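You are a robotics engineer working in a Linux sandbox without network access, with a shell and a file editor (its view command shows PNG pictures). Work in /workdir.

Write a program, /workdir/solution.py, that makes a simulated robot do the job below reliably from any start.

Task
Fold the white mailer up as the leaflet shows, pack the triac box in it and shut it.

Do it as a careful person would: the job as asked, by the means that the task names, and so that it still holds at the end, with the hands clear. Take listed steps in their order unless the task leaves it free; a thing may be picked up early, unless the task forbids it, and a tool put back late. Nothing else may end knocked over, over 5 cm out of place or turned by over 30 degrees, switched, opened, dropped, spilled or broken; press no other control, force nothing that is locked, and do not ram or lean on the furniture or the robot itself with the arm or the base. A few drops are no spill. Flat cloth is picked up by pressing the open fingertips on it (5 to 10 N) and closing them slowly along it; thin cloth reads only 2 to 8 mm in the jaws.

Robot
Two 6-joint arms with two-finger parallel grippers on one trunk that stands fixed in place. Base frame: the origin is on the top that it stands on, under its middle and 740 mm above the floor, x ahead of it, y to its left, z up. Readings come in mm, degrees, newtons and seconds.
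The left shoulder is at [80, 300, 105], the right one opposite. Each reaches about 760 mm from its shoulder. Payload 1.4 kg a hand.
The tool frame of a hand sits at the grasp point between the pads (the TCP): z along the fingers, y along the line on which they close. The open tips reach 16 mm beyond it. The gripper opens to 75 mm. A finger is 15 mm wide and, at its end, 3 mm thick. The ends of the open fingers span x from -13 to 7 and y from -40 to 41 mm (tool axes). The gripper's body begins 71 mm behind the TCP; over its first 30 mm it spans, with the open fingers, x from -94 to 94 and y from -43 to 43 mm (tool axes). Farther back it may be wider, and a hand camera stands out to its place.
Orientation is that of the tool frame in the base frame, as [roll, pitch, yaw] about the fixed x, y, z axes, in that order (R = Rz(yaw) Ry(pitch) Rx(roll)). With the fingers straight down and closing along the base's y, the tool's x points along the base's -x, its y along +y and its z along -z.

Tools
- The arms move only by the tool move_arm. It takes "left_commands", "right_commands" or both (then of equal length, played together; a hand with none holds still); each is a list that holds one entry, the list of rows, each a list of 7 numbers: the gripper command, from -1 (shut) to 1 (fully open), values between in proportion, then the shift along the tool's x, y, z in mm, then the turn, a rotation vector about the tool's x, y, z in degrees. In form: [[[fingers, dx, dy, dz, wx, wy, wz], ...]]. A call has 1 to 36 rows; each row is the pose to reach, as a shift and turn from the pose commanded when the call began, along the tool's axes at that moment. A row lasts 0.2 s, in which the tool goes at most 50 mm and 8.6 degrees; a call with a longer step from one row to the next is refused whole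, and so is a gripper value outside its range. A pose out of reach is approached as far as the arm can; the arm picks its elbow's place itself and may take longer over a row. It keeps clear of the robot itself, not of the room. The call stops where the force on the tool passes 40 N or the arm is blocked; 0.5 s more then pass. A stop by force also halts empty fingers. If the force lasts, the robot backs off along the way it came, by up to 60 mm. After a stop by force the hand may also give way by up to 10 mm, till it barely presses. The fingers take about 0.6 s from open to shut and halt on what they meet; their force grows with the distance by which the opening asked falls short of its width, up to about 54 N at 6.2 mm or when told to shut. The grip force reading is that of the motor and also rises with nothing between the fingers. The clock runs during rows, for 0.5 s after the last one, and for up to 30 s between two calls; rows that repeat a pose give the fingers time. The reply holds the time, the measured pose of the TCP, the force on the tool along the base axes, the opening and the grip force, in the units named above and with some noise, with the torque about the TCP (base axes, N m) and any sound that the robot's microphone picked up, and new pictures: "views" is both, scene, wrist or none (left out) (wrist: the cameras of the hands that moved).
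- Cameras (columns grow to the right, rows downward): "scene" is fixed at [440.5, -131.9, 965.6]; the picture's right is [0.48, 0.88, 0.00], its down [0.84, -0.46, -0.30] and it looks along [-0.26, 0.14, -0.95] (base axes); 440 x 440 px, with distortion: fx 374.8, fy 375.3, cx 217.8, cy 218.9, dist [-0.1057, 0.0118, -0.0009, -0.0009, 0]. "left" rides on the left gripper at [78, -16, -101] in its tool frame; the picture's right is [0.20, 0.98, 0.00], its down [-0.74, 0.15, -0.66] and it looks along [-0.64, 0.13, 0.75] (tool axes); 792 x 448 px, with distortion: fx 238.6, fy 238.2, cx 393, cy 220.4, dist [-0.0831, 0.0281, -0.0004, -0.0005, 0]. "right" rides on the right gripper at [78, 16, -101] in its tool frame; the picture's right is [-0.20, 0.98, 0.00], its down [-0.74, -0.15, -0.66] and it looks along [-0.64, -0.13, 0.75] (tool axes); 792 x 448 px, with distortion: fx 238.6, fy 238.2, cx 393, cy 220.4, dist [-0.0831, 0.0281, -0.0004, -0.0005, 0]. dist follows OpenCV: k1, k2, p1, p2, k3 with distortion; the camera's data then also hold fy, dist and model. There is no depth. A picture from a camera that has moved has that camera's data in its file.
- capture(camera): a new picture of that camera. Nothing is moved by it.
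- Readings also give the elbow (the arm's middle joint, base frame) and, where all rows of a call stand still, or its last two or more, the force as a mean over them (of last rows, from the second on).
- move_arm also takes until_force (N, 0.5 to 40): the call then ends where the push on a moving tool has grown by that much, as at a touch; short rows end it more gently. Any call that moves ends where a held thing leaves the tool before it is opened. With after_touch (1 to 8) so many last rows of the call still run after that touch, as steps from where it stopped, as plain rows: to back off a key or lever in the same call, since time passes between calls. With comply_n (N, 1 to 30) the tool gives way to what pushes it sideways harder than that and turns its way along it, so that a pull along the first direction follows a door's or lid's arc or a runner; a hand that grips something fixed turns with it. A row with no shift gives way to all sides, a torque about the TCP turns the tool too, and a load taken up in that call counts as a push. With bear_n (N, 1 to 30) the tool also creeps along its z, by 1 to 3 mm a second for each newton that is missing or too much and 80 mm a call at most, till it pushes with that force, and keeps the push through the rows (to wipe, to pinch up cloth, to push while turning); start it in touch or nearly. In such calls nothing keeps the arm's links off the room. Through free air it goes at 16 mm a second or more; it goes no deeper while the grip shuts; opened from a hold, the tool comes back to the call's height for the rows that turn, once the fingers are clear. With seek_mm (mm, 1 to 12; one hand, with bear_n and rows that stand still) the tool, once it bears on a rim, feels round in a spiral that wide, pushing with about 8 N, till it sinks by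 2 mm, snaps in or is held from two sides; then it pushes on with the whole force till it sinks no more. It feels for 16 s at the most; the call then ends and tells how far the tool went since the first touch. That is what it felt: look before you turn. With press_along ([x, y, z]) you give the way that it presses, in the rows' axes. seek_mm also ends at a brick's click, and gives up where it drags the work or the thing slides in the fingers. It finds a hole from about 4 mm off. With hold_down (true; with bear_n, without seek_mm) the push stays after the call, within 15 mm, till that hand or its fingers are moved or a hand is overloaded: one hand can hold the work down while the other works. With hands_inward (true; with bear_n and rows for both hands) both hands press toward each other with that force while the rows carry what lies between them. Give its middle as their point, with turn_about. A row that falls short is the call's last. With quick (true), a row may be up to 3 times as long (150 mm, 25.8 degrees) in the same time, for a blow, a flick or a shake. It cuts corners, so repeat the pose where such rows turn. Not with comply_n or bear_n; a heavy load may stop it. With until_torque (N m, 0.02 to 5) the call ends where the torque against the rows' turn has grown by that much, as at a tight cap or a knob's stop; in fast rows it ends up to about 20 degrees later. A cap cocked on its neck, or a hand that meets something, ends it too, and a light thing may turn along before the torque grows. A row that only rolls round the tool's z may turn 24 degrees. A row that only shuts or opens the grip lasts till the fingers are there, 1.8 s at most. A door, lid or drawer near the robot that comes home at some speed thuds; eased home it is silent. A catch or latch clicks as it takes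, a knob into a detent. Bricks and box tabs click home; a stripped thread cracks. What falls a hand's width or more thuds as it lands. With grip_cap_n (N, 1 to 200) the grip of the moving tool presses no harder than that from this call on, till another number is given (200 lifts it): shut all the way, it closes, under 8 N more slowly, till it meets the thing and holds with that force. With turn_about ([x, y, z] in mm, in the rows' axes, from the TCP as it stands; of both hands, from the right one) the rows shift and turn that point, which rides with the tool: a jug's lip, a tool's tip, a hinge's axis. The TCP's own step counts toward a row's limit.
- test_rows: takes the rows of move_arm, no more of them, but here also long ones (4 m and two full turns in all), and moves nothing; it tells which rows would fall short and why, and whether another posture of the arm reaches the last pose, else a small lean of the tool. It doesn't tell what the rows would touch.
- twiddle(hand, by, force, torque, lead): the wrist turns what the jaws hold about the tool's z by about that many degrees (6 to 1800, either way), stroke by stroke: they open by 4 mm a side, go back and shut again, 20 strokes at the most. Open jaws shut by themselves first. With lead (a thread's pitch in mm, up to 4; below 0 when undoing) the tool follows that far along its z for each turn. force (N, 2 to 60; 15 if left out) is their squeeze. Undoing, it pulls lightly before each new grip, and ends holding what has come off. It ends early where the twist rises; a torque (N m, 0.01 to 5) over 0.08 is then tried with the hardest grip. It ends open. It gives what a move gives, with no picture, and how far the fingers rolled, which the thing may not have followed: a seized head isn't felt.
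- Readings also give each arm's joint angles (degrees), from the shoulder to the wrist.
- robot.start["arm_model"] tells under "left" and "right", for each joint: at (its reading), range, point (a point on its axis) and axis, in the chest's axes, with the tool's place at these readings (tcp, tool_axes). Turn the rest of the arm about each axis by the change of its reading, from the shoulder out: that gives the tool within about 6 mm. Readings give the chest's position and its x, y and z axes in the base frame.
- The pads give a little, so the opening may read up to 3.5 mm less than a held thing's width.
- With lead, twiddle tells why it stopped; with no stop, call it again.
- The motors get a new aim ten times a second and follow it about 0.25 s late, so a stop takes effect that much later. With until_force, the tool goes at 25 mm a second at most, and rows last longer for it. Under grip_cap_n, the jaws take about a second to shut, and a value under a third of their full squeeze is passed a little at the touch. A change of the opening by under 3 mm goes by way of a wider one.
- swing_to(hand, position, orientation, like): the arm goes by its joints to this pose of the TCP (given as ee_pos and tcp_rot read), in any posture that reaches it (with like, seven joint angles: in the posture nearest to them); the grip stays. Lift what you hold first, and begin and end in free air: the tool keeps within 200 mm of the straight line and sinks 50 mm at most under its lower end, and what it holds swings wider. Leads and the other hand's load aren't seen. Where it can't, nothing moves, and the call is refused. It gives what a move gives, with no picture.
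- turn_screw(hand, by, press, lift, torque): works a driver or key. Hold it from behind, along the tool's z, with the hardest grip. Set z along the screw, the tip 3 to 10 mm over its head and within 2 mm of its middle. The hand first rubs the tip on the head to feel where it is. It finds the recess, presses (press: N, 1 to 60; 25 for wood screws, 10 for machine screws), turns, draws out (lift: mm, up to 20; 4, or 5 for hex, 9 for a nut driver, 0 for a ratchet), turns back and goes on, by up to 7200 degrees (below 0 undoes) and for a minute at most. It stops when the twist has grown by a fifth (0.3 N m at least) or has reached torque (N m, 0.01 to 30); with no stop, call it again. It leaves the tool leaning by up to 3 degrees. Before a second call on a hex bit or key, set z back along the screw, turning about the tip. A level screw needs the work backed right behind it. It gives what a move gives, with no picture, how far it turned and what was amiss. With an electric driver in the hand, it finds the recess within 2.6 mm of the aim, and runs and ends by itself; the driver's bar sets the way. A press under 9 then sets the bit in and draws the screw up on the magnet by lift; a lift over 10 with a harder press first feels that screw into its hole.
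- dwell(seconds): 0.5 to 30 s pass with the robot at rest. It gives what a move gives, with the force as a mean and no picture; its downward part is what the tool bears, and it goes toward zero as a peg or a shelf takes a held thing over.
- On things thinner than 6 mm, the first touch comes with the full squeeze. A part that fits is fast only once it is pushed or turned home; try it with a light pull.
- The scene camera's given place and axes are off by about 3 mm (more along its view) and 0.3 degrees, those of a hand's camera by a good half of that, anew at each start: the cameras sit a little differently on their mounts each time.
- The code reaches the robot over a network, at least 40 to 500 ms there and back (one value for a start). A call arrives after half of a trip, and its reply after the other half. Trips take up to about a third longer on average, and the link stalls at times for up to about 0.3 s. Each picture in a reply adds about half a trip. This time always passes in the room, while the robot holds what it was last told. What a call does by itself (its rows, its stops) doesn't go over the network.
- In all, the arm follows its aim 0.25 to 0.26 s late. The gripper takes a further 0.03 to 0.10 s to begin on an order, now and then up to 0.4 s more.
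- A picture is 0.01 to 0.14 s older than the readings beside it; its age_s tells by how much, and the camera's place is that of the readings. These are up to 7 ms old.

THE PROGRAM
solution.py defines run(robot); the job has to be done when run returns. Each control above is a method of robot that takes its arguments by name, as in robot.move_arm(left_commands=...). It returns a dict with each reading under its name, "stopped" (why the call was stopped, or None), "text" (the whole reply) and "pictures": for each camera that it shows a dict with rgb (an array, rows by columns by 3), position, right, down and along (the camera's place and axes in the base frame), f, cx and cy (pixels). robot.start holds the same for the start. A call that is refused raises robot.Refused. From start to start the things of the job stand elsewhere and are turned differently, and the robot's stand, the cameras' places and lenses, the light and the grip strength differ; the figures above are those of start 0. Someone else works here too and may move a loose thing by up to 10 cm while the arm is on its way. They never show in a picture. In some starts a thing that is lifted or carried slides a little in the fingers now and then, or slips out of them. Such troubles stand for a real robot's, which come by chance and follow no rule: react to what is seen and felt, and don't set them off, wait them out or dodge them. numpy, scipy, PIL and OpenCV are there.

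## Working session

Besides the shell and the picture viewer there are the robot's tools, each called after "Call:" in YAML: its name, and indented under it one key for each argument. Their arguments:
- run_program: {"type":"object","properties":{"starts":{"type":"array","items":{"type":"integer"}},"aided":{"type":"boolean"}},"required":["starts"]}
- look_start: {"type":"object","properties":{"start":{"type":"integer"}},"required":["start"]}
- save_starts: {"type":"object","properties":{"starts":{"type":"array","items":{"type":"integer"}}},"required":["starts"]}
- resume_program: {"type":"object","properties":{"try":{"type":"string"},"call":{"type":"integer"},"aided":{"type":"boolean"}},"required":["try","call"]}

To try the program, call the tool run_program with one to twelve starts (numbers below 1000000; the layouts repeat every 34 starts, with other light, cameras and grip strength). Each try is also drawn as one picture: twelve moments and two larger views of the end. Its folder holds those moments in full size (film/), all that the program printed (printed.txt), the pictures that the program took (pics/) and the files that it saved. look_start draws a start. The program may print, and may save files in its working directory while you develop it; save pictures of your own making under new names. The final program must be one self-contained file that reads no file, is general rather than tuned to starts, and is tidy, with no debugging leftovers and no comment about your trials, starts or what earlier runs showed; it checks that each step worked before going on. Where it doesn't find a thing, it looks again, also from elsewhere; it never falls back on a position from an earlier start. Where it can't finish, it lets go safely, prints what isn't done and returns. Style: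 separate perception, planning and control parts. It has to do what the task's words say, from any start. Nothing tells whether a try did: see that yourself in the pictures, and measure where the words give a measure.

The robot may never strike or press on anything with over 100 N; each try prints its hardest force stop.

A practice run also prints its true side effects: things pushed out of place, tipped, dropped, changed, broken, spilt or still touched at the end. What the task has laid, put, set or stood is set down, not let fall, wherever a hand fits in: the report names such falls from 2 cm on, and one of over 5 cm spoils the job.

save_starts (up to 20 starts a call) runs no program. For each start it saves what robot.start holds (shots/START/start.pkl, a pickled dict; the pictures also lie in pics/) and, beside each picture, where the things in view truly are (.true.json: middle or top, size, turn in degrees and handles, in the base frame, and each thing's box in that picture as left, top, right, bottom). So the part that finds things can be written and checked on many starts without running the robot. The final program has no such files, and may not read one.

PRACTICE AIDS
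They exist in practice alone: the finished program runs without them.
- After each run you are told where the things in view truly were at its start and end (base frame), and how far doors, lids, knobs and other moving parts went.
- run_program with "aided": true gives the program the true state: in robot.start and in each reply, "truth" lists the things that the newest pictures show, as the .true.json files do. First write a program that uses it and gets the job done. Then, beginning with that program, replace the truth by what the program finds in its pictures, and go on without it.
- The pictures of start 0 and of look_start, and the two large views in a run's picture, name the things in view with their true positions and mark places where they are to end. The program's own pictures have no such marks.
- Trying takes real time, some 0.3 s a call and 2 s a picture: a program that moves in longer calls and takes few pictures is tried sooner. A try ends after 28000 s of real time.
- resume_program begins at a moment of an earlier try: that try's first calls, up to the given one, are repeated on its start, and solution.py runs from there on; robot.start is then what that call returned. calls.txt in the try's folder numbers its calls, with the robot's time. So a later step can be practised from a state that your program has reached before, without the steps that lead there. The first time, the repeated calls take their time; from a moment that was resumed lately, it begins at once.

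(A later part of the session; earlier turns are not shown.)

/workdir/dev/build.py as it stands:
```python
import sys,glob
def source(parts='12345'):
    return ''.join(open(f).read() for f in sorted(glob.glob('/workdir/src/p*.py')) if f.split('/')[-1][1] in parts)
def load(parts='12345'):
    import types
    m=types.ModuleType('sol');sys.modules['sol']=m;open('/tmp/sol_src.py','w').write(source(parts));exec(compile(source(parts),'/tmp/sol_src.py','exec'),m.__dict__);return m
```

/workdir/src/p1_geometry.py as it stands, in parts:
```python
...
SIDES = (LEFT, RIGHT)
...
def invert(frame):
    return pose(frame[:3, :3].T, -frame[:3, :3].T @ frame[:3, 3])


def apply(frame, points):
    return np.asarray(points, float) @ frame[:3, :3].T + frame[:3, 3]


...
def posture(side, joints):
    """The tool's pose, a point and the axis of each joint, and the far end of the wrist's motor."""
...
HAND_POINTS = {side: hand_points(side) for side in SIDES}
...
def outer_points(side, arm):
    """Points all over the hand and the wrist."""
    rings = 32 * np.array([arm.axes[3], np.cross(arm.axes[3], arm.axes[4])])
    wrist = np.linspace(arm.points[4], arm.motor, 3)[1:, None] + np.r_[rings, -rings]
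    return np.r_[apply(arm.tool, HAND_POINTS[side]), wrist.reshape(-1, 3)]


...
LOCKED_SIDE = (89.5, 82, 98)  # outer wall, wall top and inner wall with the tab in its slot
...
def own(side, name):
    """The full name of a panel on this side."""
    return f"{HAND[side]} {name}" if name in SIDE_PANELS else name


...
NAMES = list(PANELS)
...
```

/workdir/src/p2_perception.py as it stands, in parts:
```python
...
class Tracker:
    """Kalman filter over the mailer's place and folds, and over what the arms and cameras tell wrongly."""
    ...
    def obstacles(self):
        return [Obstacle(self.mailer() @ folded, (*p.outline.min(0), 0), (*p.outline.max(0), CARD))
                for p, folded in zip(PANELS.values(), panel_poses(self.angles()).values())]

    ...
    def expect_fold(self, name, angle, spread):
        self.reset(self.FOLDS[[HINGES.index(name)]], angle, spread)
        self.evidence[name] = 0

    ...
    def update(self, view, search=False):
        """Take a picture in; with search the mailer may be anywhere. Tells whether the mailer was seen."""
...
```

```bash
cd /workdir; for n in 358 359 360 361 362 363; do grep -E "^#$n " -A20 runs/051_start62/replies.txt | awk 'NR>1 && /^#/{exit} {print}' | grep -E "^#|right_ee|right_tcp|right_joint|left_ee|heard" | tr '\n' ' ' | cut -c1-330; echo; done; python - <<'E'
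import cv2,numpy as np
ims=[cv2.imread('/workdir/runs/051_start62/views/%d.png'%n) for n in (359,362,364,366)]
cv2.imwrite('/workdir/v/o.png',np.vstack([np.hstack(ims[:2]),np.hstack(ims[2:])]))
E
```

```text
#358 11 move_arm clock: 869.9 left_ee_pos: [213.0, 174.7, 134.1] right_ee_pos: [222.1, -115.7, 133.1] right_tcp_rot: [179.6, 25.6, -90.1] right_joint angles: [43.0, -15.7, 0.0, 116.4, 61.4, 71.3, -44.1] 

#359 11 capture taken 

#360 11 move_arm clock: 873.5 left_ee_pos: [213.1, 174.7, 134.2] right_ee_pos: [317.5, -125.3, 144.0] right_tcp_rot: [174.4, 19.5, -137.9] right_joint angles: [30.8, 1.3, 0.0, 98.8, 61.9, 80.8, -10.8] 

#361 11 move_arm clock: 876.9 left_ee_pos: [213.1, 174.7, 134.3] right_ee_pos: [354.8, 15.7, 194.2] right_tcp_rot: [144.8, -31.0, 162.6] right_joint angles: [27.5, 30.4, 0.0, 66.9, 73.9, 45.2, 58.6] 

#362 11 capture taken 

#363 11 move_arm clock: 881.0 left_ee_pos: [213.2, 174.7, 134.4] right_ee_pos: [256.6, -185.2, 121.7] right_tcp_rot: [163.9, 17.4, -158.1] right_joint angles: [18.5, -16.2, 0.0, 120.0, 59.7, 72.9, -3.4] 
```

View /workdir/v/o.png

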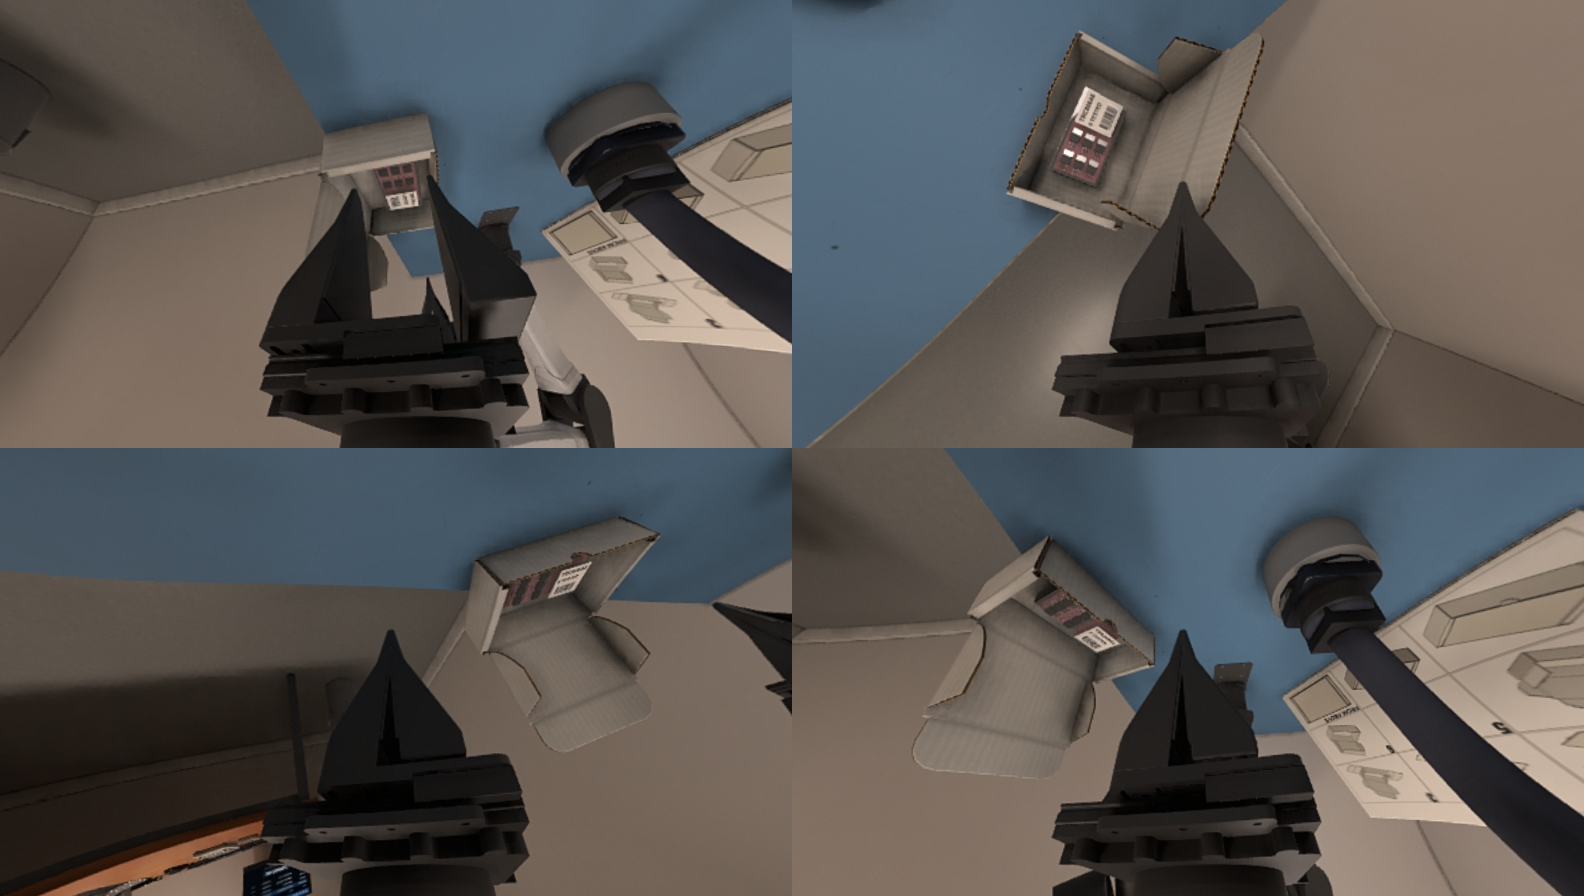

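```bash
cd /workdir; cat src/p2_perception.py
```

```text
# ======================================================================================
# Perception: outlines in the pictures, and a Kalman filter over the mailer and the arms
# ======================================================================================

SCENE = 0
CAMERA = {**HAND, SCENE: "scene"}

Edges = namedtuple("Edges", "panel points pixels normals rim free weight scale")
Fit = namedtuple("Fit", "matched share on_table")
Match = namedtuple("Match", "score x y yaw")


def sample(image, pixels):
    """The image's values at an array of (column, row) places."""
    values = cv2.remap(image, pixels.reshape(len(pixels), -1, 2).astype(np.float32), None, cv2.INTER_LINEAR,
                       borderMode=cv2.BORDER_REPLICATE)
    return values.reshape(pixels.shape[:-1] + image.shape[2:])


def first_hit(poses, eye, points, skip=None):
    """The share of the way from the eye to each point at which card is first met."""
    nearest = np.full(len(points), np.inf)
    for number, (name, p) in enumerate(PANELS.items()):
        local = invert(poses[name])
        start = apply(local, eye)
        ray = apply(local, points) - start
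        share = (CARD * (start[2] > CARD / 2) - start[2]) / (ray[:, 2] + 1e-9)
        spot = start[:2] + share[:, None] * ray[:, :2]
        hit = (share > 0) & (share < nearest) & ((spot > p.outline.min(0)) & (spot < p.outline.max(0))).all(1)
        if skip is not None:
            hit &= skip != number
        if hit.any():
            hit[hit] = inside(p.outline, spot[hit])
            nearest[hit] = share[hit]
    return nearest


class View:
    """One picture with its lens, its colours told apart and what the robot hides of it."""

    def __init__(self, camera, picture):
        self.camera, self.picture = camera, picture
        axes = Rotation.from_matrix(np.c_[picture["right"], picture["down"], picture["along"]]).as_matrix()
        self.told_pose = pose(axes, picture["position"])
        self.joints = self.mount = None
        colours = cv2.GaussianBlur(np.log(picture["rgb"].astype(np.float32) + 12), (0, 0), 0.7)
        self.shade, self.tint = colours[..., 0], colours[..., 2] - colours[..., 0]
        self.blue = self.layers = None
        self.hidden = np.zeros(self.tint.shape, np.uint8)

    def bluest_tint(self):
        tints = self.tint[::4, ::4]
        return np.median(tints[tints > np.percentile(tints, 97) - 0.1])

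    def mark_table(self, table_tint):
        self.blue = np.clip((self.tint - table_tint + 0.43) / 0.3, 0, 1).astype(np.float32)
        self.layers = np.dstack([self.shade, self.tint, self.blue])

    def project(self, eye, points):
        local = (points - eye[:3, 3]) @ eye[:3, :3]
        x, y = np.moveaxis(np.clip(local[..., :2] / np.maximum(local[..., 2:], 1e-3), -2.3, 2.3), -1, 0)
        lens = self.picture
        k1, k2, p1, p2, k3 = lens.get("dist", np.zeros(5))
        r2 = x * x + y * y
        radial = 1 + r2 * (k1 + r2 * (k2 + r2 * k3))
        column = lens["f"] * (x * radial + 2 * p1 * x * y + p2 * (r2 + 2 * x * x)) + lens["cx"]
        row = lens.get("fy", lens["f"]) * (y * radial + 2 * p2 * x * y + p1 * (r2 + 2 * y * y)) + lens["cy"]
        return np.stack([column, row], -1)

    def hide(self, eye, parts):
        """Leave out of the picture what these convex parts cover."""
        covered = np.zeros_like(self.hidden)
        for corners in parts:
            points = filled(corners)
            points = points[(points - eye[:3, 3]) @ eye[:3, 2] > 15]
            if len(points) > 2:
                cv2.fillConvexPoly(covered, cv2.convexHull(self.project(eye, points).astype(np.int32)), 1)
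        self.hidden |= cv2.dilate(covered, np.ones((7, 7), np.uint8))

    def shows(self, eye, points, pixels):
        height, width = self.hidden.shape
        seen = ((pixels > 4) & (pixels < (width - 5, height - 5))).all(-1) & ((points - eye[:3, 3]) @ eye[:3, 2] > 25)
        seen[seen] = self.hidden[pixels[seen][:, 1].astype(int), pixels[seen][:, 0].astype(int)] == 0
        return seen

    def outline(self, eye, angles, wanted):
        """The edges of the wanted panels that should show, with the eye given in the mailer's frame."""
        poses = panel_poses(angles)
        number, spot, along, outward, cut = (column[wanted[RIM[0]]] for column in RIM)
        frames = np.array(list(poses.values()))[number]
        spot, along, outward = (np.einsum("nij,nj->ni", frames[:, :3, :3], v) for v in (spot, along, outward))
        centre, face = eye[:3, 3], frames[:, :3, 2]
        facing = np.sign(((centre - frames[:, :3, 3]) * face).sum(1) - CARD / 2)[:, None]
        points = frames[:, :3, 3] + spot + face * CARD * (facing > 0)
        pixels = self.project(eye, points)
        tangents = self.project(eye, points + along) - pixels
        scale = np.linalg.norm(tangents, axis=1) + 1e-9
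        normals = tangents[:, ::-1] * (1, -1) / scale[:, None]
        spread = ((self.project(eye, points + outward) - pixels) * normals).sum(1)
        normals *= np.sign(spread)[:, None]
        rim = ((self.project(eye, points - CARD * facing * face) - pixels) * normals).sum(1)
        i = np.flatnonzero(self.shows(eye, points, pixels) & (np.abs(spread) > 0.08 * scale))
        distance = np.linalg.norm(points[i] - centre, axis=1)
        seen = first_hit(poses, centre, points[i] - 1.5 * outward[i], number[i]) > 1 - 1 / distance
        aside = np.cross(along[i], points[i] - centre)
        aside *= (np.sign((aside * outward[i]).sum(1)) / np.linalg.norm(aside, axis=1))[:, None]
        behind = first_hit(poses, centre, points[i] + aside * (2 + distance[:, None] / 100), number[i])
        free = (behind - 1) * distance > np.where(cut[i], 25, 1e9)
        keep = seen & (free | (cut[i] & (rim[i] > 0.8)))
        i = i[keep]
        return Edges(number[i], points[i], pixels[i], normals[i], np.maximum(rim[i], 0) * cut[i], free[keep],
                     np.minimum(scale[i], 1), self.picture["f"] / distance[keep])

    def across(self, edges, offsets):
        """Shade, tint and blue at these offsets along each edge's normal."""
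        pixels = edges.pixels[:, None] + offsets[..., None] * edges.normals[:, None]
        return np.moveaxis(sample(self.layers, pixels), -1, 0)

    def edge_likeness(self, edges, offsets):
        """How much the picture looks like each edge at these offsets from it, from 0 to about 1.5."""
        def saturated(slope):
            return np.maximum(slope, 0) / (1 + np.abs(slope))

        offsets = offsets + np.zeros((len(edges.rim), 1))
        rim = edges.rim[:, None]
        into_rim = (self.across(edges, offsets - 1) - self.across(edges, offsets + 1))[0]
        shade, tint, blue = self.across(edges, offsets + rim + 1) - self.across(edges, offsets + rim - 1)
        silhouette = saturated(blue / 0.35) + 0.6 * saturated(np.hypot(shade, 2.5 * tint) / 0.12)
        return silhouette * edges.free[:, None] + 0.8 * saturated(into_rim / 0.2) * (rim > 0.8)

    def ground(self, eye, xs, ys):
        """The table's plane from above: 1 where something hides the table, -1 where it shows, 0 if unseen."""
        points = np.stack([*np.meshgrid(xs, ys), np.zeros((len(ys), len(xs)))], -1)
        pixels = self.project(eye, points)
        return (self.shows(eye, points, pixels) * (1 - 2 * sample(self.blue, pixels))).astype(np.float32)


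def match_shape(view, eye, solids, guess, reach, yaws, cell, band):
    """Where on the table near the guess a thing made of these convex solids best explains the picture."""
    centre = eye[:3, 3] - (*guess, 0)

    def shadow(solid, yaw):
        points = solid @ turned(yaw * Z).T
        stretch = centre[2] / np.maximum(centre[2] - points[:, 2:], centre[2] / 3)
        return (centre + (points - centre) * stretch)[:, :2]

    shapes = [[shadow(solid, yaw) for solid in solids] for yaw in yaws]
    half = int((max(np.abs(np.concatenate(shape)).max() for shape in shapes) + band) / cell) + 2
    steps = int(reach / cell)
    grid = cell * np.arange(-half - steps, half + steps + 1)
    ground = view.ground(eye, guess[0] + grid, guess[1] + grid)
    disc = cv2.getStructuringElement(cv2.MORPH_ELLIPSE, (2 * round(band / cell) + 1,) * 2)
    best = Match(-1, *guess, 0)
    for yaw, shape in zip(yaws, shapes):
        body = np.zeros((2 * half + 1,) * 2, np.float32)
        for corners in shape:
            cv2.fillConvexPoly(body, cv2.convexHull((16 * (corners / cell + half)).astype(np.int32)), 1, shift=4)
        inner, outer = body - 0.8 * cv2.erode(body, disc), cv2.dilate(body, disc) - body
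        covered, clear = (cv2.matchTemplate(ground, area / abs(area.sum()), cv2.TM_CCORR) for area in (inner, -outer))
        _, score, _, spot = cv2.minMaxLoc((covered + clear) / 4 + np.minimum(covered, clear) / 2)
        best = max(best, Match(score, *(guess + cell * (np.array(spot) - steps)), yaw))
    return best


def match_triac(view, eye, guess, reach):
    """The triac box lying on the table near the guess; its lid is clear, and its outermost pixels are lost."""
    length, width, height = np.subtract(TRIAC_SIZE, (0, 0, 8))
    lost = 0.7 * np.linalg.norm(eye[:3, 3] - (*guess, 0)) / view.picture["f"]
    solids = [block((lost - length / 2, length / 2 - lost), (lost - width / 2, width / 2 - lost), (0, height))]
    found = match_shape(view, eye, solids, guess, reach, np.arange(0, 180, 10), 4, 12)
    found = match_shape(view, eye, solids, found[1:3], 30, np.arange(0, 180, 6), 3, 9)
    return match_shape(view, eye, solids, found[1:3], 8, found.yaw + np.arange(-8, 9, 2), 1, 6)


def table_edge(view, eye):
    """How far ahead the table ends, and over how many mm of its length that was seen."""
    cell, band = 2, 8
    xs = np.arange(200, 520, cell)
    ground = view.ground(eye, xs, np.arange(-300, 340, cell))
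    sums = np.cumsum(ground, 1) / band
    before, beyond = sums[:, band:-band] - sums[:, :-2 * band], sums[:, 2 * band:] - sums[:, band:-band]
    table_farther = np.cumsum((ground < -0.5)[:, ::-1], 1)[:, ::-1][:, 2 * band:] > band
    votes = (np.clip(np.minimum(-before, beyond), 0, 1) * ~table_farther).sum(0)
    return xs[band + votes.argmax()] + cell / 2, cell * votes.max()


def likeliest_step(likeness, weights, effect, away, rng):
    """The step that best lays the edges on their likeness profiles, found by the cross-entropy method.

    Steps are in standard deviations: effect gives each edge's shift in pixels for them, and away
    tells how far the estimate already is from the expected one.
    """
    _, strengths, directions = np.linalg.svd(effect * np.sqrt(weights)[:, None], full_matrices=False)
    directions = directions[:max(1, min(12, (strengths > 4).sum()))]
    effect, away = effect @ directions.T, directions @ away
    blurred = np.array([gaussian_filter1d(likeness, 2.0 ** k, mode="constant") * 1.4 ** k for k in range(5)])
    rows, middle = np.arange(len(likeness)), likeness.shape[1] // 2
    mean, cov = np.zeros(len(away)), np.eye(len(away)) * 1.7
    for _ in range(12):
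        steps = rng.multivariate_normal(mean, cov, 600)
        blur = np.clip(np.log2(np.sqrt(((effect @ cov) * effect).sum(1)) / 2 + 1e-9), 0, 4).round().astype(int)
        columns = np.clip(steps @ effect.T + middle + 0.5, 0, 2 * middle).astype(int)
        scores = 0.6 * blurred[blur, rows, columns] @ weights - 0.5 * ((steps + away) ** 2).sum(1)
        best = steps[np.argsort(scores)[-60:]]
        mean, cov = best.mean(0), 0.75 * np.atleast_2d(np.cov(best.T)) + 0.25 * cov
    return mean @ directions


class Tracker:
    """Kalman filter over the mailer's place and folds, and over what the arms and cameras tell wrongly."""

    PLACE, LIFT, FOLDS = np.arange(3), np.arange(3, 6), np.arange(6, 22)
    OFFSET = {LEFT: np.arange(22, 28), RIGHT: np.arange(28, 34)}
    PLAY = {LEFT: np.arange(34, 40), RIGHT: np.arange(40, 46)}
    MOUNT = {LEFT: np.arange(46, 52), RIGHT: np.arange(52, 58), SCENE: np.arange(58, 64)}
    PLAY_SPREAD = np.array([0.25, 0.3, 0.3, 0.6, 0.6, 0.6])
    UNSURE = 10
    ANGLES = np.arange(-25, 155.0)

    def __init__(self):
        self.mean, self.cov = np.zeros(64), np.zeros((64, 64))
        self.rng = np.random.default_rng(1)
        self.table_tint, self.last_joints, self.evidence = {}, {}, {}
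        self.reset(self.PLACE, (200, 0, 0), (300, 300, 90))
        self.reset(self.LIFT, 0, 0.05)
        self.reset(self.FOLDS, 0, 0.1)
        self.reset(self.MOUNT[SCENE], 0, (3, 3, 6, 0.3, 0.3, 0.3))
        for side in SIDES:
            self.reset(self.OFFSET[side], 0, (2, 2, 2, 3, 3, 3.5))
            self.reset(self.PLAY[side], 0, self.PLAY_SPREAD)
            self.reset(self.MOUNT[side], 0, (1.3, 1.3, 1.8, 0.2, 0.2, 0.2))

    # ---- What is known

    def mailer(self, state=None):
        x, y, yaw, z, roll, pitch = (self.mean if state is None else state)[:6]
        return on_table(x, y, yaw) @ pose(turned((roll, pitch, 0)), z * Z)

    def place(self):
        return self.mean[self.PLACE].copy()

    def angles(self, state=None):
        return dict(zip(HINGES, (self.mean if state is None else state)[self.FOLDS]))

    def spreads(self):
        return dict(zip(HINGES, np.sqrt(np.abs(np.diag(self.cov)))[self.FOLDS]))

    def obstacles(self):
        return [Obstacle(self.mailer() @ folded, (*p.outline.min(0), 0), (*p.outline.max(0), CARD))
                for p, folded in zip(PANELS.values(), panel_poses(self.angles()).values())]

    def landmarks(self, name="floor"):
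        """The middles of all panels, and the corners of the floor and of the named panel."""
        solids = self.solids(self.mailer())
        return np.r_[[solid.mean(0) for solid in solids], solids[0], solids[NAMES.index(name)]]

    def solids(self, frame):
        """The corners of all panels, for a mailer that lies at this frame."""
        return [apply(frame @ folded, np.c_[p.outline, np.full(len(p.outline), CARD / 2)])
                for p, folded in zip(PANELS.values(), panel_poses(self.angles()).values())]

    def joint_error(self, side, state=None):
        state = self.mean if state is None else state
        return state[self.OFFSET[side]] + state[self.PLAY[side]]

    def eye(self, view, state=None):
        error = (self.mean if state is None else state)[self.MOUNT[view.camera]]
        frame = view.told_pose
        if view.camera != SCENE:
            frame = posture(view.camera, view.joints + self.joint_error(view.camera, state)).tool @ view.mount
        return frame @ pose(turned(error[3:]), error[:3])

    # ---- What the robot does to it

    def reset(self, indices, mean, spread):
        self.mean[indices] = mean
        self.cov[indices] = self.cov[:, indices] = 0
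        self.cov[indices, indices] = np.square(spread)

    def expect_fold(self, name, angle, spread):
        self.reset(self.FOLDS[[HINGES.index(name)]], angle, spread)
        self.evidence[name] = 0

    def expect_place(self, place, shift, turn):
        """The mailer was brought here, or left here, give or take so much."""
        self.mean[self.PLACE] = place
        self.cov[self.PLACE, self.PLACE] += np.square((shift, shift, turn))

    def loosen(self, shift, turn, fold):
        """The mailer was handled: its place and the folds that are not locked may have changed by about so much."""
        self.expect_place(self.place(), shift, turn)
        variance = self.cov[self.FOLDS, self.FOLDS]
        self.cov[self.FOLDS, self.FOLDS] = np.maximum(variance, np.minimum(variance + fold ** 2, 64)) * (variance > 1e-6)
        self.reset(self.LIFT, 0, (0.5, 0.5, 0.5))

    def follow_arm(self, side, joints):
        """The play in the joints is known only near the posture in which it was seen."""
        kept = np.exp(-np.linalg.norm(joints - self.last_joints.get(side, joints)) / 120)
        play = self.PLAY[side]
        self.mean[play] *= kept
        self.cov[play] *= kept
        self.cov[:, play] *= kept
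        self.cov[play, play] += (1 - kept ** 2) * self.PLAY_SPREAD ** 2
        self.last_joints[side] = joints

    # ---- What the pictures tell

    def view(self, camera, picture, told_tool, joints, widths):
        """Prepare a picture; told_tool is the pose read for the hand that carries the camera."""
        view = View(camera, picture)
        self.table_tint[camera] = self.table_tint.get(camera) or view.bluest_tint()
        view.mark_table(self.table_tint[camera])
        parts = [cylinder(*piece) for piece in POST]
        if camera != SCENE:
            view.joints, view.mount = joints[camera], invert(told_tool) @ view.told_pose
        for side in SIDES:
            arm = posture(side, joints[side] + self.joint_error(side))
            gripper, lens = hand_parts(side, widths[side])
            parts += [apply(arm.tool, part) for part in gripper + lens * (side != camera)]
            parts += [cylinder(*link) for link in arm_links(arm)] + [BASE_PLATE * (1, -side, 1)]
        view.hide(self.eye(view), parts)
        return view

    def outline(self, view, state, wanted):
        return view.outline(invert(self.mailer(state)) @ self.eye(view, state), self.angles(state), wanted)

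    def pixel_jacobian(self, view, state, panels, points):
        """How the pixels of points on these panels move with each element of the state."""
        mailer, eye, poses = self.mailer(state), self.eye(view, state), panel_poses(self.angles(state))
        spin, pivot, slide = np.zeros((3, len(state), 3))
        slide[[0, 1, 3]], spin[[2, 4, 5]], pivot[:6] = (X, Y, Z), (Z, *mailer[:3, :2].T), mailer[:3, 3]
        for index, name in zip(self.FOLDS, HINGES):
            frame = mailer @ poses[name]
            spin[index], pivot[index] = frame[:3, :3] @ PANELS[name].axis, apply(frame, PANELS[name].hinge)
        mount = self.MOUNT[view.camera]
        slide[mount[:3]], spin[mount[3:]], pivot[mount] = -eye[:3, :3].T, -eye[:3, :3].T, eye[:3, 3]
        if view.camera != SCENE:
            arm = posture(view.camera, view.joints + self.joint_error(view.camera, state))
            for joints in (self.OFFSET[view.camera], self.PLAY[view.camera]):
                spin[joints], pivot[joints] = -arm.axes, arm.points
        points = apply(mailer, points)[:, None]
        motion = np.cross(np.radians(spin), points - pivot) + slide
        motion[:, self.FOLDS] *= RIDES[panels][..., None]
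        lens = (view.project(eye, points + 0.01 * np.eye(3)) - view.project(eye, points)) / 0.01
        return np.einsum("nsi,nip->nps", motion, lens)

    def edge_jacobian(self, view, state, edges):
        return np.einsum("np,nps->ns", edges.normals, self.pixel_jacobian(view, state, edges.panel, edges.points))

    def sure_panels(self, given=None):
        """The panels whose folds are all about known, apart from a given one."""
        return ~RIDES[:, [spread > self.UNSURE and name != given for name, spread in self.spreads().items()]].any(1)

    def align(self, view):
        """Lay the outline of the panels whose folds are about known on the picture; changes nothing."""
        root = np.linalg.cholesky(self.cov + 1e-9 * np.eye(len(self.cov)))
        away, wanted = np.zeros(len(root)), self.sure_panels()
        for reach in (60, 30, 4, 3, 2):
            state = self.mean + root @ away
            edges = self.outline(view, state, wanted)
            if len(edges.rim) < 12:
                return self.mean, self.cov, Fit(0, 0, 0)
            effect = self.edge_jacobian(view, state, edges) @ root
            if reach > 10:
                likeness = view.edge_likeness(edges, np.arange(-reach, reach + 1.0))
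                narrow = 1 if reach > 30 else 0.5
                away += narrow * likeliest_step(likeness, edges.weight, narrow * effect, away / narrow, self.rng)
                continue
            offsets = np.arange(-reach, reach + 0.1, 0.25)
            likeness = view.edge_likeness(edges, offsets)
            peak = (likeness * np.exp(-0.1 * (offsets / reach) ** 2)).argmax(1)
            strength = likeness.max(1) * (peak > 0) * (peak < len(offsets) - 1)
            target = offsets[peak] + effect @ away
            noise = np.hypot(0.8, 0.5 * edges.scale)
            for _ in range(4):
                misfit = (target - effect @ away) / noise
                weight = edges.weight * np.clip(strength - 0.2, 0, 1) / (1 + (misfit / reach) ** 2) ** 2 / 5 / noise ** 2
                information = effect.T @ (effect * weight[:, None]) + np.eye(len(root))
                away = np.linalg.solve(information, effect.T @ (weight * target))
        matched = edges.weight @ ((strength > 0.3) & (np.abs(misfit) < 1.5))
        on_blue = edges.weight @ (view.across(edges, -3 * noise[:, None])[2, :, 0] > 0.7)
        fit = Fit(matched, matched / edges.weight.sum(), on_blue / edges.weight.sum())
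        return self.mean + root @ away, root @ np.linalg.solve(information, root.T), fit

    def sweep(self, view, state, name):
        """How well the picture bears out each angle of a fold."""
        index = self.FOLDS[HINGES.index(name)]
        wanted = RIDES[:, HINGES.index(name)] & self.sure_panels(name)
        state, near = state.copy(), np.arange(-5, 5.0)
        scores = np.zeros((len(self.ANGLES) // len(near), len(near)))
        for score, angle in zip(scores, self.ANGLES[5::len(near)]):
            state[index] = angle
            if abs(angle - self.mean[index]) < 4 * self.spreads()[name] + 5:
                edges = self.outline(view, state, wanted)
                if len(edges.rim):
                    offsets = np.outer(self.edge_jacobian(view, state, edges)[:, index], near)
                    likeness = np.max([view.edge_likeness(edges, offsets + shift) for shift in (-1.5, 0, 1.5)], 0)
                    score += edges.weight @ (np.minimum(likeness, 0.7) - 0.12 - view.across(edges, offsets - 5)[2])
        return gaussian_filter1d(maximum_filter1d(scores.ravel(), 3), 1)

    def settle(self, name):
        """Take on the angle of an unsure fold once the evidence for it stands out; tells whether it does."""
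        off = (self.ANGLES - self.angles()[name]) / self.spreads()[name]
        merit = np.where(np.abs(off) < 4, self.evidence[name] - 0.4 * off ** 2, -np.inf)
        best = self.ANGLES[merit.argmax()]
        if merit.max() - merit[np.abs(self.ANGLES - best) > 11].max() < 3:
            return False
        self.expect_fold(name, best, 4)
        return True

    def relocate(self, view):
        """Look for the mailer's shape all over the table; tells whether it was found."""
        solids = [solid for solid in self.solids(np.eye(4)) if solid[:, 2].max() < WALL_HEIGHT + 10]
        eye, (x, y, yaw) = self.eye(view), self.place()
        lost = self.cov[0, 0] > 100 ** 2
        yaws = yaw + (np.arange(0, 360, 6) if lost else np.arange(-48, 49, 6))
        found = match_shape(view, eye, solids, (x, y), 400 if lost else 160, yaws, 6, 18)
        found = match_shape(view, eye, solids, found[1:3], 18, found.yaw + np.arange(-6, 7, 1.5), 3, 12)
        if found.score < 0.15:
            return False
        corners = block((-100, 100), (-60, 60), (0,))
        for _ in range(2):
            jacobian = self.pixel_jacobian(view, self.mean, np.zeros(4, int), corners).reshape(8, -1)
            expected, seen = (view.project(eye, apply(frame, corners)) for frame in (self.mailer(), on_table(*found[1:])))
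            inverse = np.linalg.inv(jacobian @ self.cov @ jacobian.T + 5 ** 2 * np.eye(8))
            surprise = (seen - expected).ravel()
            if surprise @ inverse @ surprise < 25 and not lost:
                break
            self.reset(self.PLACE, found[1:], (60, 60, 20))
            lost = False
        gain = self.cov @ jacobian.T @ inverse
        self.mean, self.cov = self.mean + gain @ surprise, self.cov - gain @ jacobian @ self.cov
        return True

    def best_alignment(self, view):
        """Where the picture fits poorly, the folds may have changed more than was expected."""
        def merit(fit):
            return fit.share - 3 * fit.on_table

        first = self.align(view)
        if merit(first[2]) < 0.65:
            before = self.mean.copy(), self.cov.copy()
            self.loosen(3, 2, 8)
            second = self.align(view)
            if merit(second[2]) > merit(first[2]) + 0.1 and second[2].matched > first[2].matched:
                return second
            self.mean, self.cov = before
        return first

    def update(self, view, search=False):
        """Take a picture in; with search the mailer may be anywhere. Tells whether the mailer was seen."""
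        before = self.mean.copy(), self.cov.copy()
        if not search or self.relocate(view):
            mean, cov, fit = self.best_alignment(view)
            self.fit = fit
            if fit.matched > 20 and fit.share > 0.4 and fit.on_table < 0.1:
                for name in HINGES:
                    if self.spreads()[name] > self.UNSURE and self.sure_panels(name)[NAMES.index(name)]:
                        self.evidence[name] = self.evidence[name] + self.sweep(view, mean, name)
                        if self.settle(name):
                            mean, cov, fit = self.align(view)
                self.mean, self.cov = mean, cov
                return True
        self.mean, self.cov = before
        return False
```

```bash
cd /workdir; export OMP_NUM_THREADS=1; cat > /tmp/gl.py <<'E'
import sys,glob,re;sys.path.insert(0,'/workdir/dev');import build,numpy as np
G={};exec(build.source(),G);globals().update(G)
tr=Tracker();tr.mean[:3]=(242,29,-89)
for n,a in {'front':87,'back':85,'left wing':101,'right wing':101}.items(): tr.expect_fold(n,a,1)
for s in SIDES:
    for n,a in zip(('outer wall','wall top','inner wall','front ear','back ear'),(*LOCKED_SIDE,90,90)): tr.expect_fold(own(s,n),a,1)
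Q=np.array([[43.0,-15.7,116.4,61.4,71.3,-44.1],[30.8,1.3,98.8,61.9,80.8,-10.8],[27.5,30.4,66.9,73.9,45.2,58.6],[18.5,-16.2,120,59.7,72.9,-3.4]])
for a,b in zip(Q,Q[1:]):
    for s in np.linspace(0,1,21):
        q=a+s*(b-a);arm=posture(1,q);P=outer_points(1,arm);best=(1e9,)
        for nm,(f,lo,hi) in zip(NAMES,tr.obstacles()):
            L=apply(invert(f),P);d=np.linalg.norm(L-np.clip(L,lo,hi),axis=1);best=min(best,(round(d.min()),nm,apply(invert(arm.tool),P[d.argmin()]).round().tolist(),P[d.argmin()].round().tolist()))
        if best[0]<40: print(round(s,2),best)
    print()
print(len(HAND_POINTS[1]))
E
python /tmp/gl.py
```

```text
0.2 (37, 'flap', [-94.0, -43.0, -51.0], [295.0, -59.0, 221.0])
0.25 (36, 'flap', [-94.0, -43.0, -51.0], [303.0, -61.0, 221.0])
0.3 (35, 'flap', [-93.0, -22.0, -45.0], [290.0, -57.0, 216.0])
0.35 (33, 'flap', [-93.0, -22.0, -45.0], [297.0, -59.0, 216.0])
0.4 (32, 'flap', [-93.0, -22.0, -45.0], [305.0, -61.0, 216.0])
0.45 (33, 'flap', [-93.0, -22.0, -45.0], [312.0, -63.0, 216.0])
0.5 (32, 'flap', [-93.0, 0.0, -45.0], [299.0, -56.0, 218.0])
0.55 (31, 'flap', [-93.0, 0.0, -45.0], [307.0, -58.0, 218.0])
0.6 (33, 'flap', [-93.0, 0.0, -45.0], [314.0, -60.0, 218.0])
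0.65 (31, 'flap', [-93.0, 22.0, -45.0], [303.0, -51.0, 220.0])
0.7 (30, 'flap', [-93.0, 22.0, -45.0], [311.0, -52.0, 220.0])
0.75 (32, 'flap', [-93.0, 22.0, -45.0], [319.0, -53.0, 220.0])
0.8 (35, 'flap', [-93.0, 22.0, -45.0], [327.0, -55.0, 220.0])
0.85 (35, 'flap', [-68.0, 43.0, -51.0], [303.0, -63.0, 218.0])
0.9 (35, 'flap', [-68.0, 43.0, -51.0], [310.0, -64.0, 218.0])
0.95 (36, 'flap', [-68.0, 43.0, -51.0], [318.0, -65.0, 218.0])
1.0 (39, 'flap', [-68.0, 43.0, -51.0], [326.0, -66.0, 218.0])

0.0 (39, 'flap', [-68.0, 43.0, -51.0], [326.0, -66.0, 218.0])
0.05 (34, 'flap', [-42.0, 34.0, -25.0], [323.0, -75.0, 187.0])
0.1 (30, 'flap', [-42.0, 34.0, -25.0], [326.0, -69.0, 189.0])
0.15 (27, 'flap', [-42.0, 34.0, -25.0], [331.0, -63.0, 191.0])
0.2 (19, 'right wing', [-7.0, 22.0, 16.0], [314.0, -66.0, 143.0])
0.25 (13, 'lid', [-7.0, 22.0, 16.0], [316.0, -58.0, 146.0])
0.3 (9, 'lid', [-7.0, 23.0, 16.0], [318.0, -50.0, 149.0])
0.35 (9, 'flap', [-6.0, 34.0, -25.0], [314.0, -51.0, 193.0])
0.4 (5, 'flap', [6.0, 22.0, -5.0], [309.0, -47.0, 172.0])
0.45 (1, 'flap', [7.0, 23.0, -5.0], [312.0, -39.0, 175.0])
0.5 (4, 'flap', [6.0, 22.0, -5.0], [315.0, -32.0, 179.0])
0.55 (7, 'flap', [6.0, 22.0, -5.0], [319.0, -25.0, 183.0])
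0.6 (10, 'flap', [6.0, 22.0, -5.0], [322.0, -18.0, 186.0])
0.65 (13, 'flap', [7.0, 0.0, -5.0], [325.0, -30.0, 177.0])
0.7 (14, 'flap', [6.0, -22.0, -5.0], [325.0, -41.0, 168.0])
0.75 (15, 'flap', [6.0, -22.0, -5.0], [326.0, -34.0, 172.0])
0.8 (17, 'flap', [6.0, -22.0, -5.0], [328.0, -27.0, 175.0])
0.85 (19, 'flap', [7.0, -22.0, -5.0], [330.0, -21.0, 179.0])
0.9 (21, 'flap', [7.0, -22.0, -5.0], [333.0, -14.0, 182.0])
0.95 (23, 'flap', [6.0, -23.0, -5.0], [335.0, -8.0, 186.0])
1.0 (26, 'flap', [6.0, -22.0, -5.0], [338.0, -2.0, 190.0])

0.0 (26, 'flap', [6.0, -22.0, -5.0], [338.0, -2.0, 190.0])
0.05 (23, 'flap', [6.0, -22.0, -5.0], [335.0, -12.0, 188.0])
0.1 (19, 'flap', [6.0, -22.0, -5.0], [331.0, -22.0, 186.0])
0.15 (15, 'flap', [6.0, -22.0, -5.0], [327.0, -32.0, 184.0])
0.2 (11, 'flap', [6.0, -22.0, -5.0], [323.0, -42.0, 182.0])
0.25 (13, 'flap', [6.0, -23.0, -5.0], [319.0, -52.0, 180.0])
0.3 (9, 'flap', [6.0, -0.0, -5.0], [321.0, -45.0, 190.0])
0.35 (11, 'flap', [7.0, 22.0, -5.0], [320.0, -37.0, 200.0])
0.4 (7, 'flap', [7.0, 23.0, -5.0], [313.0, -47.0, 196.0])
0.45 (9, 'flap', [-7.0, 22.0, 16.0], [320.0, -46.0, 174.0])
0.5 (14, 'flap', [-7.0, 23.0, 16.0], [314.0, -56.0, 170.0])
0.55 (24, 'flap', [-7.0, 22.0, 16.0], [308.0, -66.0, 166.0])
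0.6 (32, 'lid', [-7.0, 22.0, 16.0], [302.0, -76.0, 161.0])

175
```

```bash
cd /workdir; export OMP_NUM_THREADS=1; cat dev/rp.py; cat dev/t_track.py; python dev/rp.py 51 start62 "[346,359,364,366]" | tail -8
```

```text
"""Replay of a run's tracker log with the current source."""
import sys,glob,pickle,os; sys.path.insert(0,'/workdir/dev')
import build; S=build.load(); from sol import *
import harness
from harness import ints,NAME
def folder(run,suffix=''): return sorted(glob.glob('/workdir/runs/%03d_*%s'%(run,suffix)))[0]
def overlay(tr,view,state=None,wanted=None,col=(255,0,0),img=None):
    img=view.picture['rgb'].copy() if img is None else img
    e=tr.outline(view,tr.mean if state is None else state,np.ones(len(NAMES),bool) if wanted is None else wanted)
    for p in e.pixels: cv2.circle(img,tuple(int(x*16) for x in p),14,col,-1,cv2.LINE_AA,4)
    return img
def tint_hidden(view,img):
    img=img.copy();img[view.hidden>0]=(img[view.hidden>0]*0.7+np.array([0,50,0])).astype(np.uint8);return img
def save(imgs,name='/workdir/v/o.png',cols=2,scale=1):
    h=max(i.shape[0] for i in imgs);w=max(i.shape[1] for i in imgs);rows=-(-len(imgs)//cols);cols=min(cols,len(imgs))
    out=np.zeros((rows*h,cols*w,3),np.uint8)
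    for k,i in enumerate(imgs):
        if i.ndim==2: i=np.dstack([np.clip(i*255,0,255).astype(np.uint8)]*3)
        out[k//cols*h:k//cols*h+i.shape[0],k%cols*w:k%cols*w+i.shape[1]]=i
    if scale!=1: out=cv2.resize(out,None,fx=scale,fy=scale,interpolation=cv2.INTER_AREA if scale<1 else cv2.INTER_CUBIC)
    cv2.imwrite(name,out[:,:,::-1])
def replay(d,log=True,until=1e9):
    """yields (kind,n,tracker,view,truth,extra) before each update/triac op and ('done',...) after updates"""
    tr=Tracker();seen={}
    for op in pickle.load(open(d+'/ops.pkl','rb')):
        k=op[0]
        if k=='state': tr.__dict__.update(pickle.loads(op[1]))
        elif k=='view':
            a,n,t,step=op[1:]
            if n>until: return
            view=tr.view(a[0],{**a[1],'rgb':cv2.imread(d+'/views/%03d.png'%n)[:,:,::-1]},*a[2:])
        elif k=='update':
            yield 'update',n,tr,view,t,op[1]
            tr.fit=(0,0,0);r=tr.update(view,search=op[1]);fit=tr.fit
            s=' %s #%d %s%s %s%s %d/%d/%d'%(step,n,'SRL'[view.camera],'?'*op[1],'ok' if r else 'NO','' if r==op[2] else '!',fit[0],100*fit[1],100*fit[2])
            if 'place' in t['fresh']: e=tr.place()-t['place'];e[2]=wrapped(e[2]);s+=' e'+ints(e)
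            s+=''.join(' %s%+d'%(NAME[m],round(v-t[m]))+'?'*int(tr.spreads()[m]>10) for m,v in tr.angles().items() if m in t['fresh'] and abs(v-t[m])>4)
            if log: print(s)
            yield 'done',n,tr,view,t,r
        elif k=='triac': pend=op;  # view follows
        else:
            getattr(tr,k)(*op[1],**op[2])
            if k=='expect_fold' and 'outer' in op[1][0] and op[1][2]==0:
                for e in (' front ear',' back ear'): tr.expect_fold(op[1][0].split()[0]+e,89.5,0)
        if k=='view' and 'pend' in dir() and pend: yield 'triac',n,tr,view,t,pend[1:];pend=None
if __name__=='__main__':
    want=eval(sys.argv[3]) if len(sys.argv)>3 else [];imgs=[];pre={}
    for kind,n,tr,view,t,x in replay(folder(int(sys.argv[1]),sys.argv[2] if len(sys.argv)>2 else ''),log=not want or len(sys.argv)>4,until=max(want) if want else 1e9):
        if n in want and kind=='update' and n not in pre: pre[n]=overlay(tr,view,col=(255,255,0),img=tint_hidden(view,view.picture['rgb']))
        if n in want and kind=='done': pre[n]=overlay(tr,view,img=pre[n]) if x else pre[n]
    if pre: save(list(pre.values()))
"""t_track.py glob  - replay statistics"""
import sys,time; sys.path.insert(0,'/workdir/dev')
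from rp import *
from multiprocessing import Pool
def one(d):
    no=0;n=0;big=[];errs=[];t0=time.time();last=None
    for kind,k,tr,view,t,x in replay(d,log=False):
        if kind!='done' or k==last: continue
        n+=1;no+=not x;last=k if x else None
        if k<15: continue
        A=tr.angles();sp=tr.spreads()
        for m in HINGES:
            if m in t['fresh'] and sp[m]<6 and not ('ear' in m and A[m.split()[0]+' outer wall']>60):
                e=A[m]-t[m];errs.append(abs(e))
                if abs(e)>7: big.append((NAME[m],k,round(e)))
    g={}
    for m,k,e in big: g.setdefault(m,[]).append((k,e))
    return '%s n%d no%d mean%.2f big%d %.0fs %s'%(d.split('/')[-1],n,no,np.mean(errs),len(big),time.time()-t0,' '.join('%s#%d-%d:%+d(%d)'%(m,v[0][0],v[-1][0],max((e for _,e in v),key=abs),len(v)) for m,v in g.items()))
if __name__=='__main__':
    with Pool(2) as p:
        for r in p.imap(one,sorted(sum([glob.glob('/workdir/runs/'+a) for a in sys.argv[1:]],[]))): print(r,flush=True)
```

View /workdir/v/o.png

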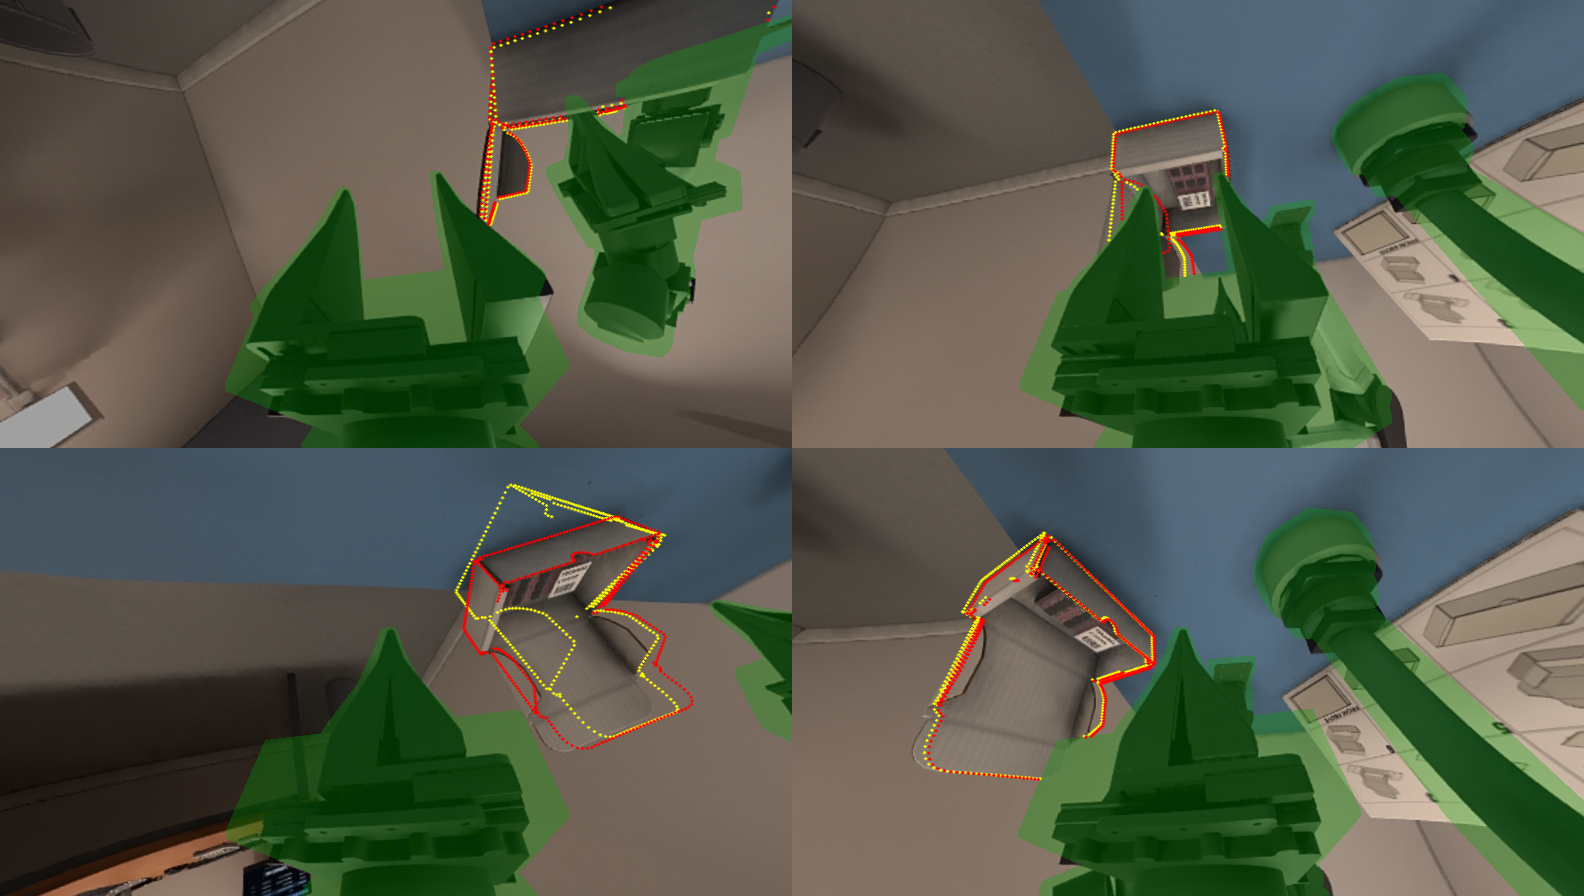

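```bash
cd /workdir; export OMP_NUM_THREADS=1; time python dev/t_track.py "051_*" "050_*"; for d in runs/050_* runs/051_*; do grep -E "^1[0-3] " $d/out.txt >/dev/null && echo $d $(awk '/^10 /{p=1} /^13 /{p=0} p' $d/out.txt | grep -oE "^1[0-3] | B[0-9]+| L-?[0-9]+( |$)" | tr -d '\n'); done
```

```text
050_start13 n93 no0 mean0.82 big8 20s rw#409-435:-12(8)
050_start22 n96 no0 mean0.87 big2 18s lfe#143-146:+11(2)
050_start27 n90 no0 mean0.95 big2 18s L#431-431:-7(1) li#431-431:+7(1)
050_start33 n86 no0 mean0.77 big0 16s 
050_start37 n81 no0 mean0.72 big0 16s 
050_start4 n93 no0 mean0.77 big14 18s L#416-459:-11(8) lt#446-459:-8(3) li#446-459:+9(3)
050_start6 n84 no0 mean0.80 big4 17s lbe#87-92:+8(2) lt#421-421:-12(1) li#421-421:+13(1)
050_start9 n98 no0 mean0.89 big6 21s B#69-69:+7(1) lfe#121-130:-9(4) rw#224-224:+9(1)
051_start34 n10 no0 mean0.01 big0 2s 
051_start35 n96 no6 mean0.74 big0 20s 
051_start36 n82 no0 mean1.08 big3 16s lbe#91-116:+11(3)
051_start42 n79 no0 mean0.60 big0 14s 
051_start44 n84 no2 mean0.93 big0 15s 
051_start46 n90 no2 mean1.56 big24 18s lw#254-302:+10(4) rt#311-360:+8(11) ri#311-311:-7(1) rw#375-384:-10(5) B#384-384:+9(2) L#460-460:-8(1)
051_start49 n81 no0 mean0.80 big0 12s 
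051_start54 n11 no0 mean0.01 big0 2s 
051_start55 n42 no0 mean0.80 big0 6s 
051_start59 n41 no1 mean0.72 big0 6s 
051_start60 n44 no0 mean0.86 big1 6s B#66-66:+9(1)
051_start62 n77 no3 mean1.78 big22 11s lfe#112-115:+12(2) rw#204-366:-21(13) L#206-206:-7(1) lw#248-248:+7(1) B#362-366:+10(5)
runs/050_start13 10 L6 L3 L-3 B86 B88 L3 L011 B92 B89 L-3 B83 L6 B84 L012 B82 L-14 L-4
runs/050_start22 10 B92 L7 L0 B88 L-3 B82 L6 L0 11 B92 B85 L-3 B82 L-5 L6 L012 L-15 L-5
runs/050_start27 10 B92 L6 L0 B90 L-3 B82 L6 L0 11 B92 L5 B87 L-4 B82 L7 L012 L-12 L-2
runs/050_start33 10 B92 L6 L-1 B89 L-4 B82 L6 L0 11 B92 L6 B86 L-3 B82 L-5 L5 L012 L-15 L-4
runs/050_start37 10 B92 L7 L0 B89 L-4 B82 L7 L0 11 B92 B86 L-4 B83 L7 L-3 L-1 L-9 L-1 L4 L-1
runs/050_start4 10 L6 L1 L-4 B83 B85 L5 L0 11 B92 L7 B84 L-4 B82 L6 L012 L-16 L-5
runs/050_start6 10 B92 L6 L0 B90 L-4 B83 L6 L0 11 B92 L6 B86 L-4 B82 L5 L012 L-12 L-3
runs/050_start9 10 B92 L6 L1 L-4 B84 L6 L0 11 B92 L6 B88 L-4 B83 L6 L012 L-5 L1 L-13 L-5
runs/051_start35 10 B92 L6 L1 B89 L-2 B83 B86 L5 L0 11 B92 L6 L-2 B84 L-4 L6 L0 12 B82 L-14 L-2
runs/051_start36 10 B92 L6 L1 L-4 B84 L-2 L5 L0 11 B92 L6 B86 L-4 B82 L7 L012 L-13 L-4
runs/051_start42 10 B92 L6 L0 B88 L-4 B83 L6 L-1 11 B92 L6 B84 L-3 L-6 L6 L-112 B82 L-12 L-6
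runs/051_start44 10 B92 L6 L0 L-3 B83 L5 L0 11 B92 L6 B85 L-4 B82 L6 L012 L-12 L-3
runs/051_start46 10 B92 L6 L0 B88 L-2 B82 L6 L0 11 B92 B82 L-3 L-5 L6 L-112 L-13 L-5
runs/051_start49 10 B92 L6 L-1 B88 L-4 B82 L6 L0 11 B92 L6 B83 L-4 L-6 L5 L-112 L-14 L-6
runs/051_start62 10 B92 L6 L-1 B89 L-4 B82 L7 L0 11 B92 L6 L-2 B83 L-6 L5 L-1
real	2m20.045s
user	4m27.723s
sys	0m2.243s
```

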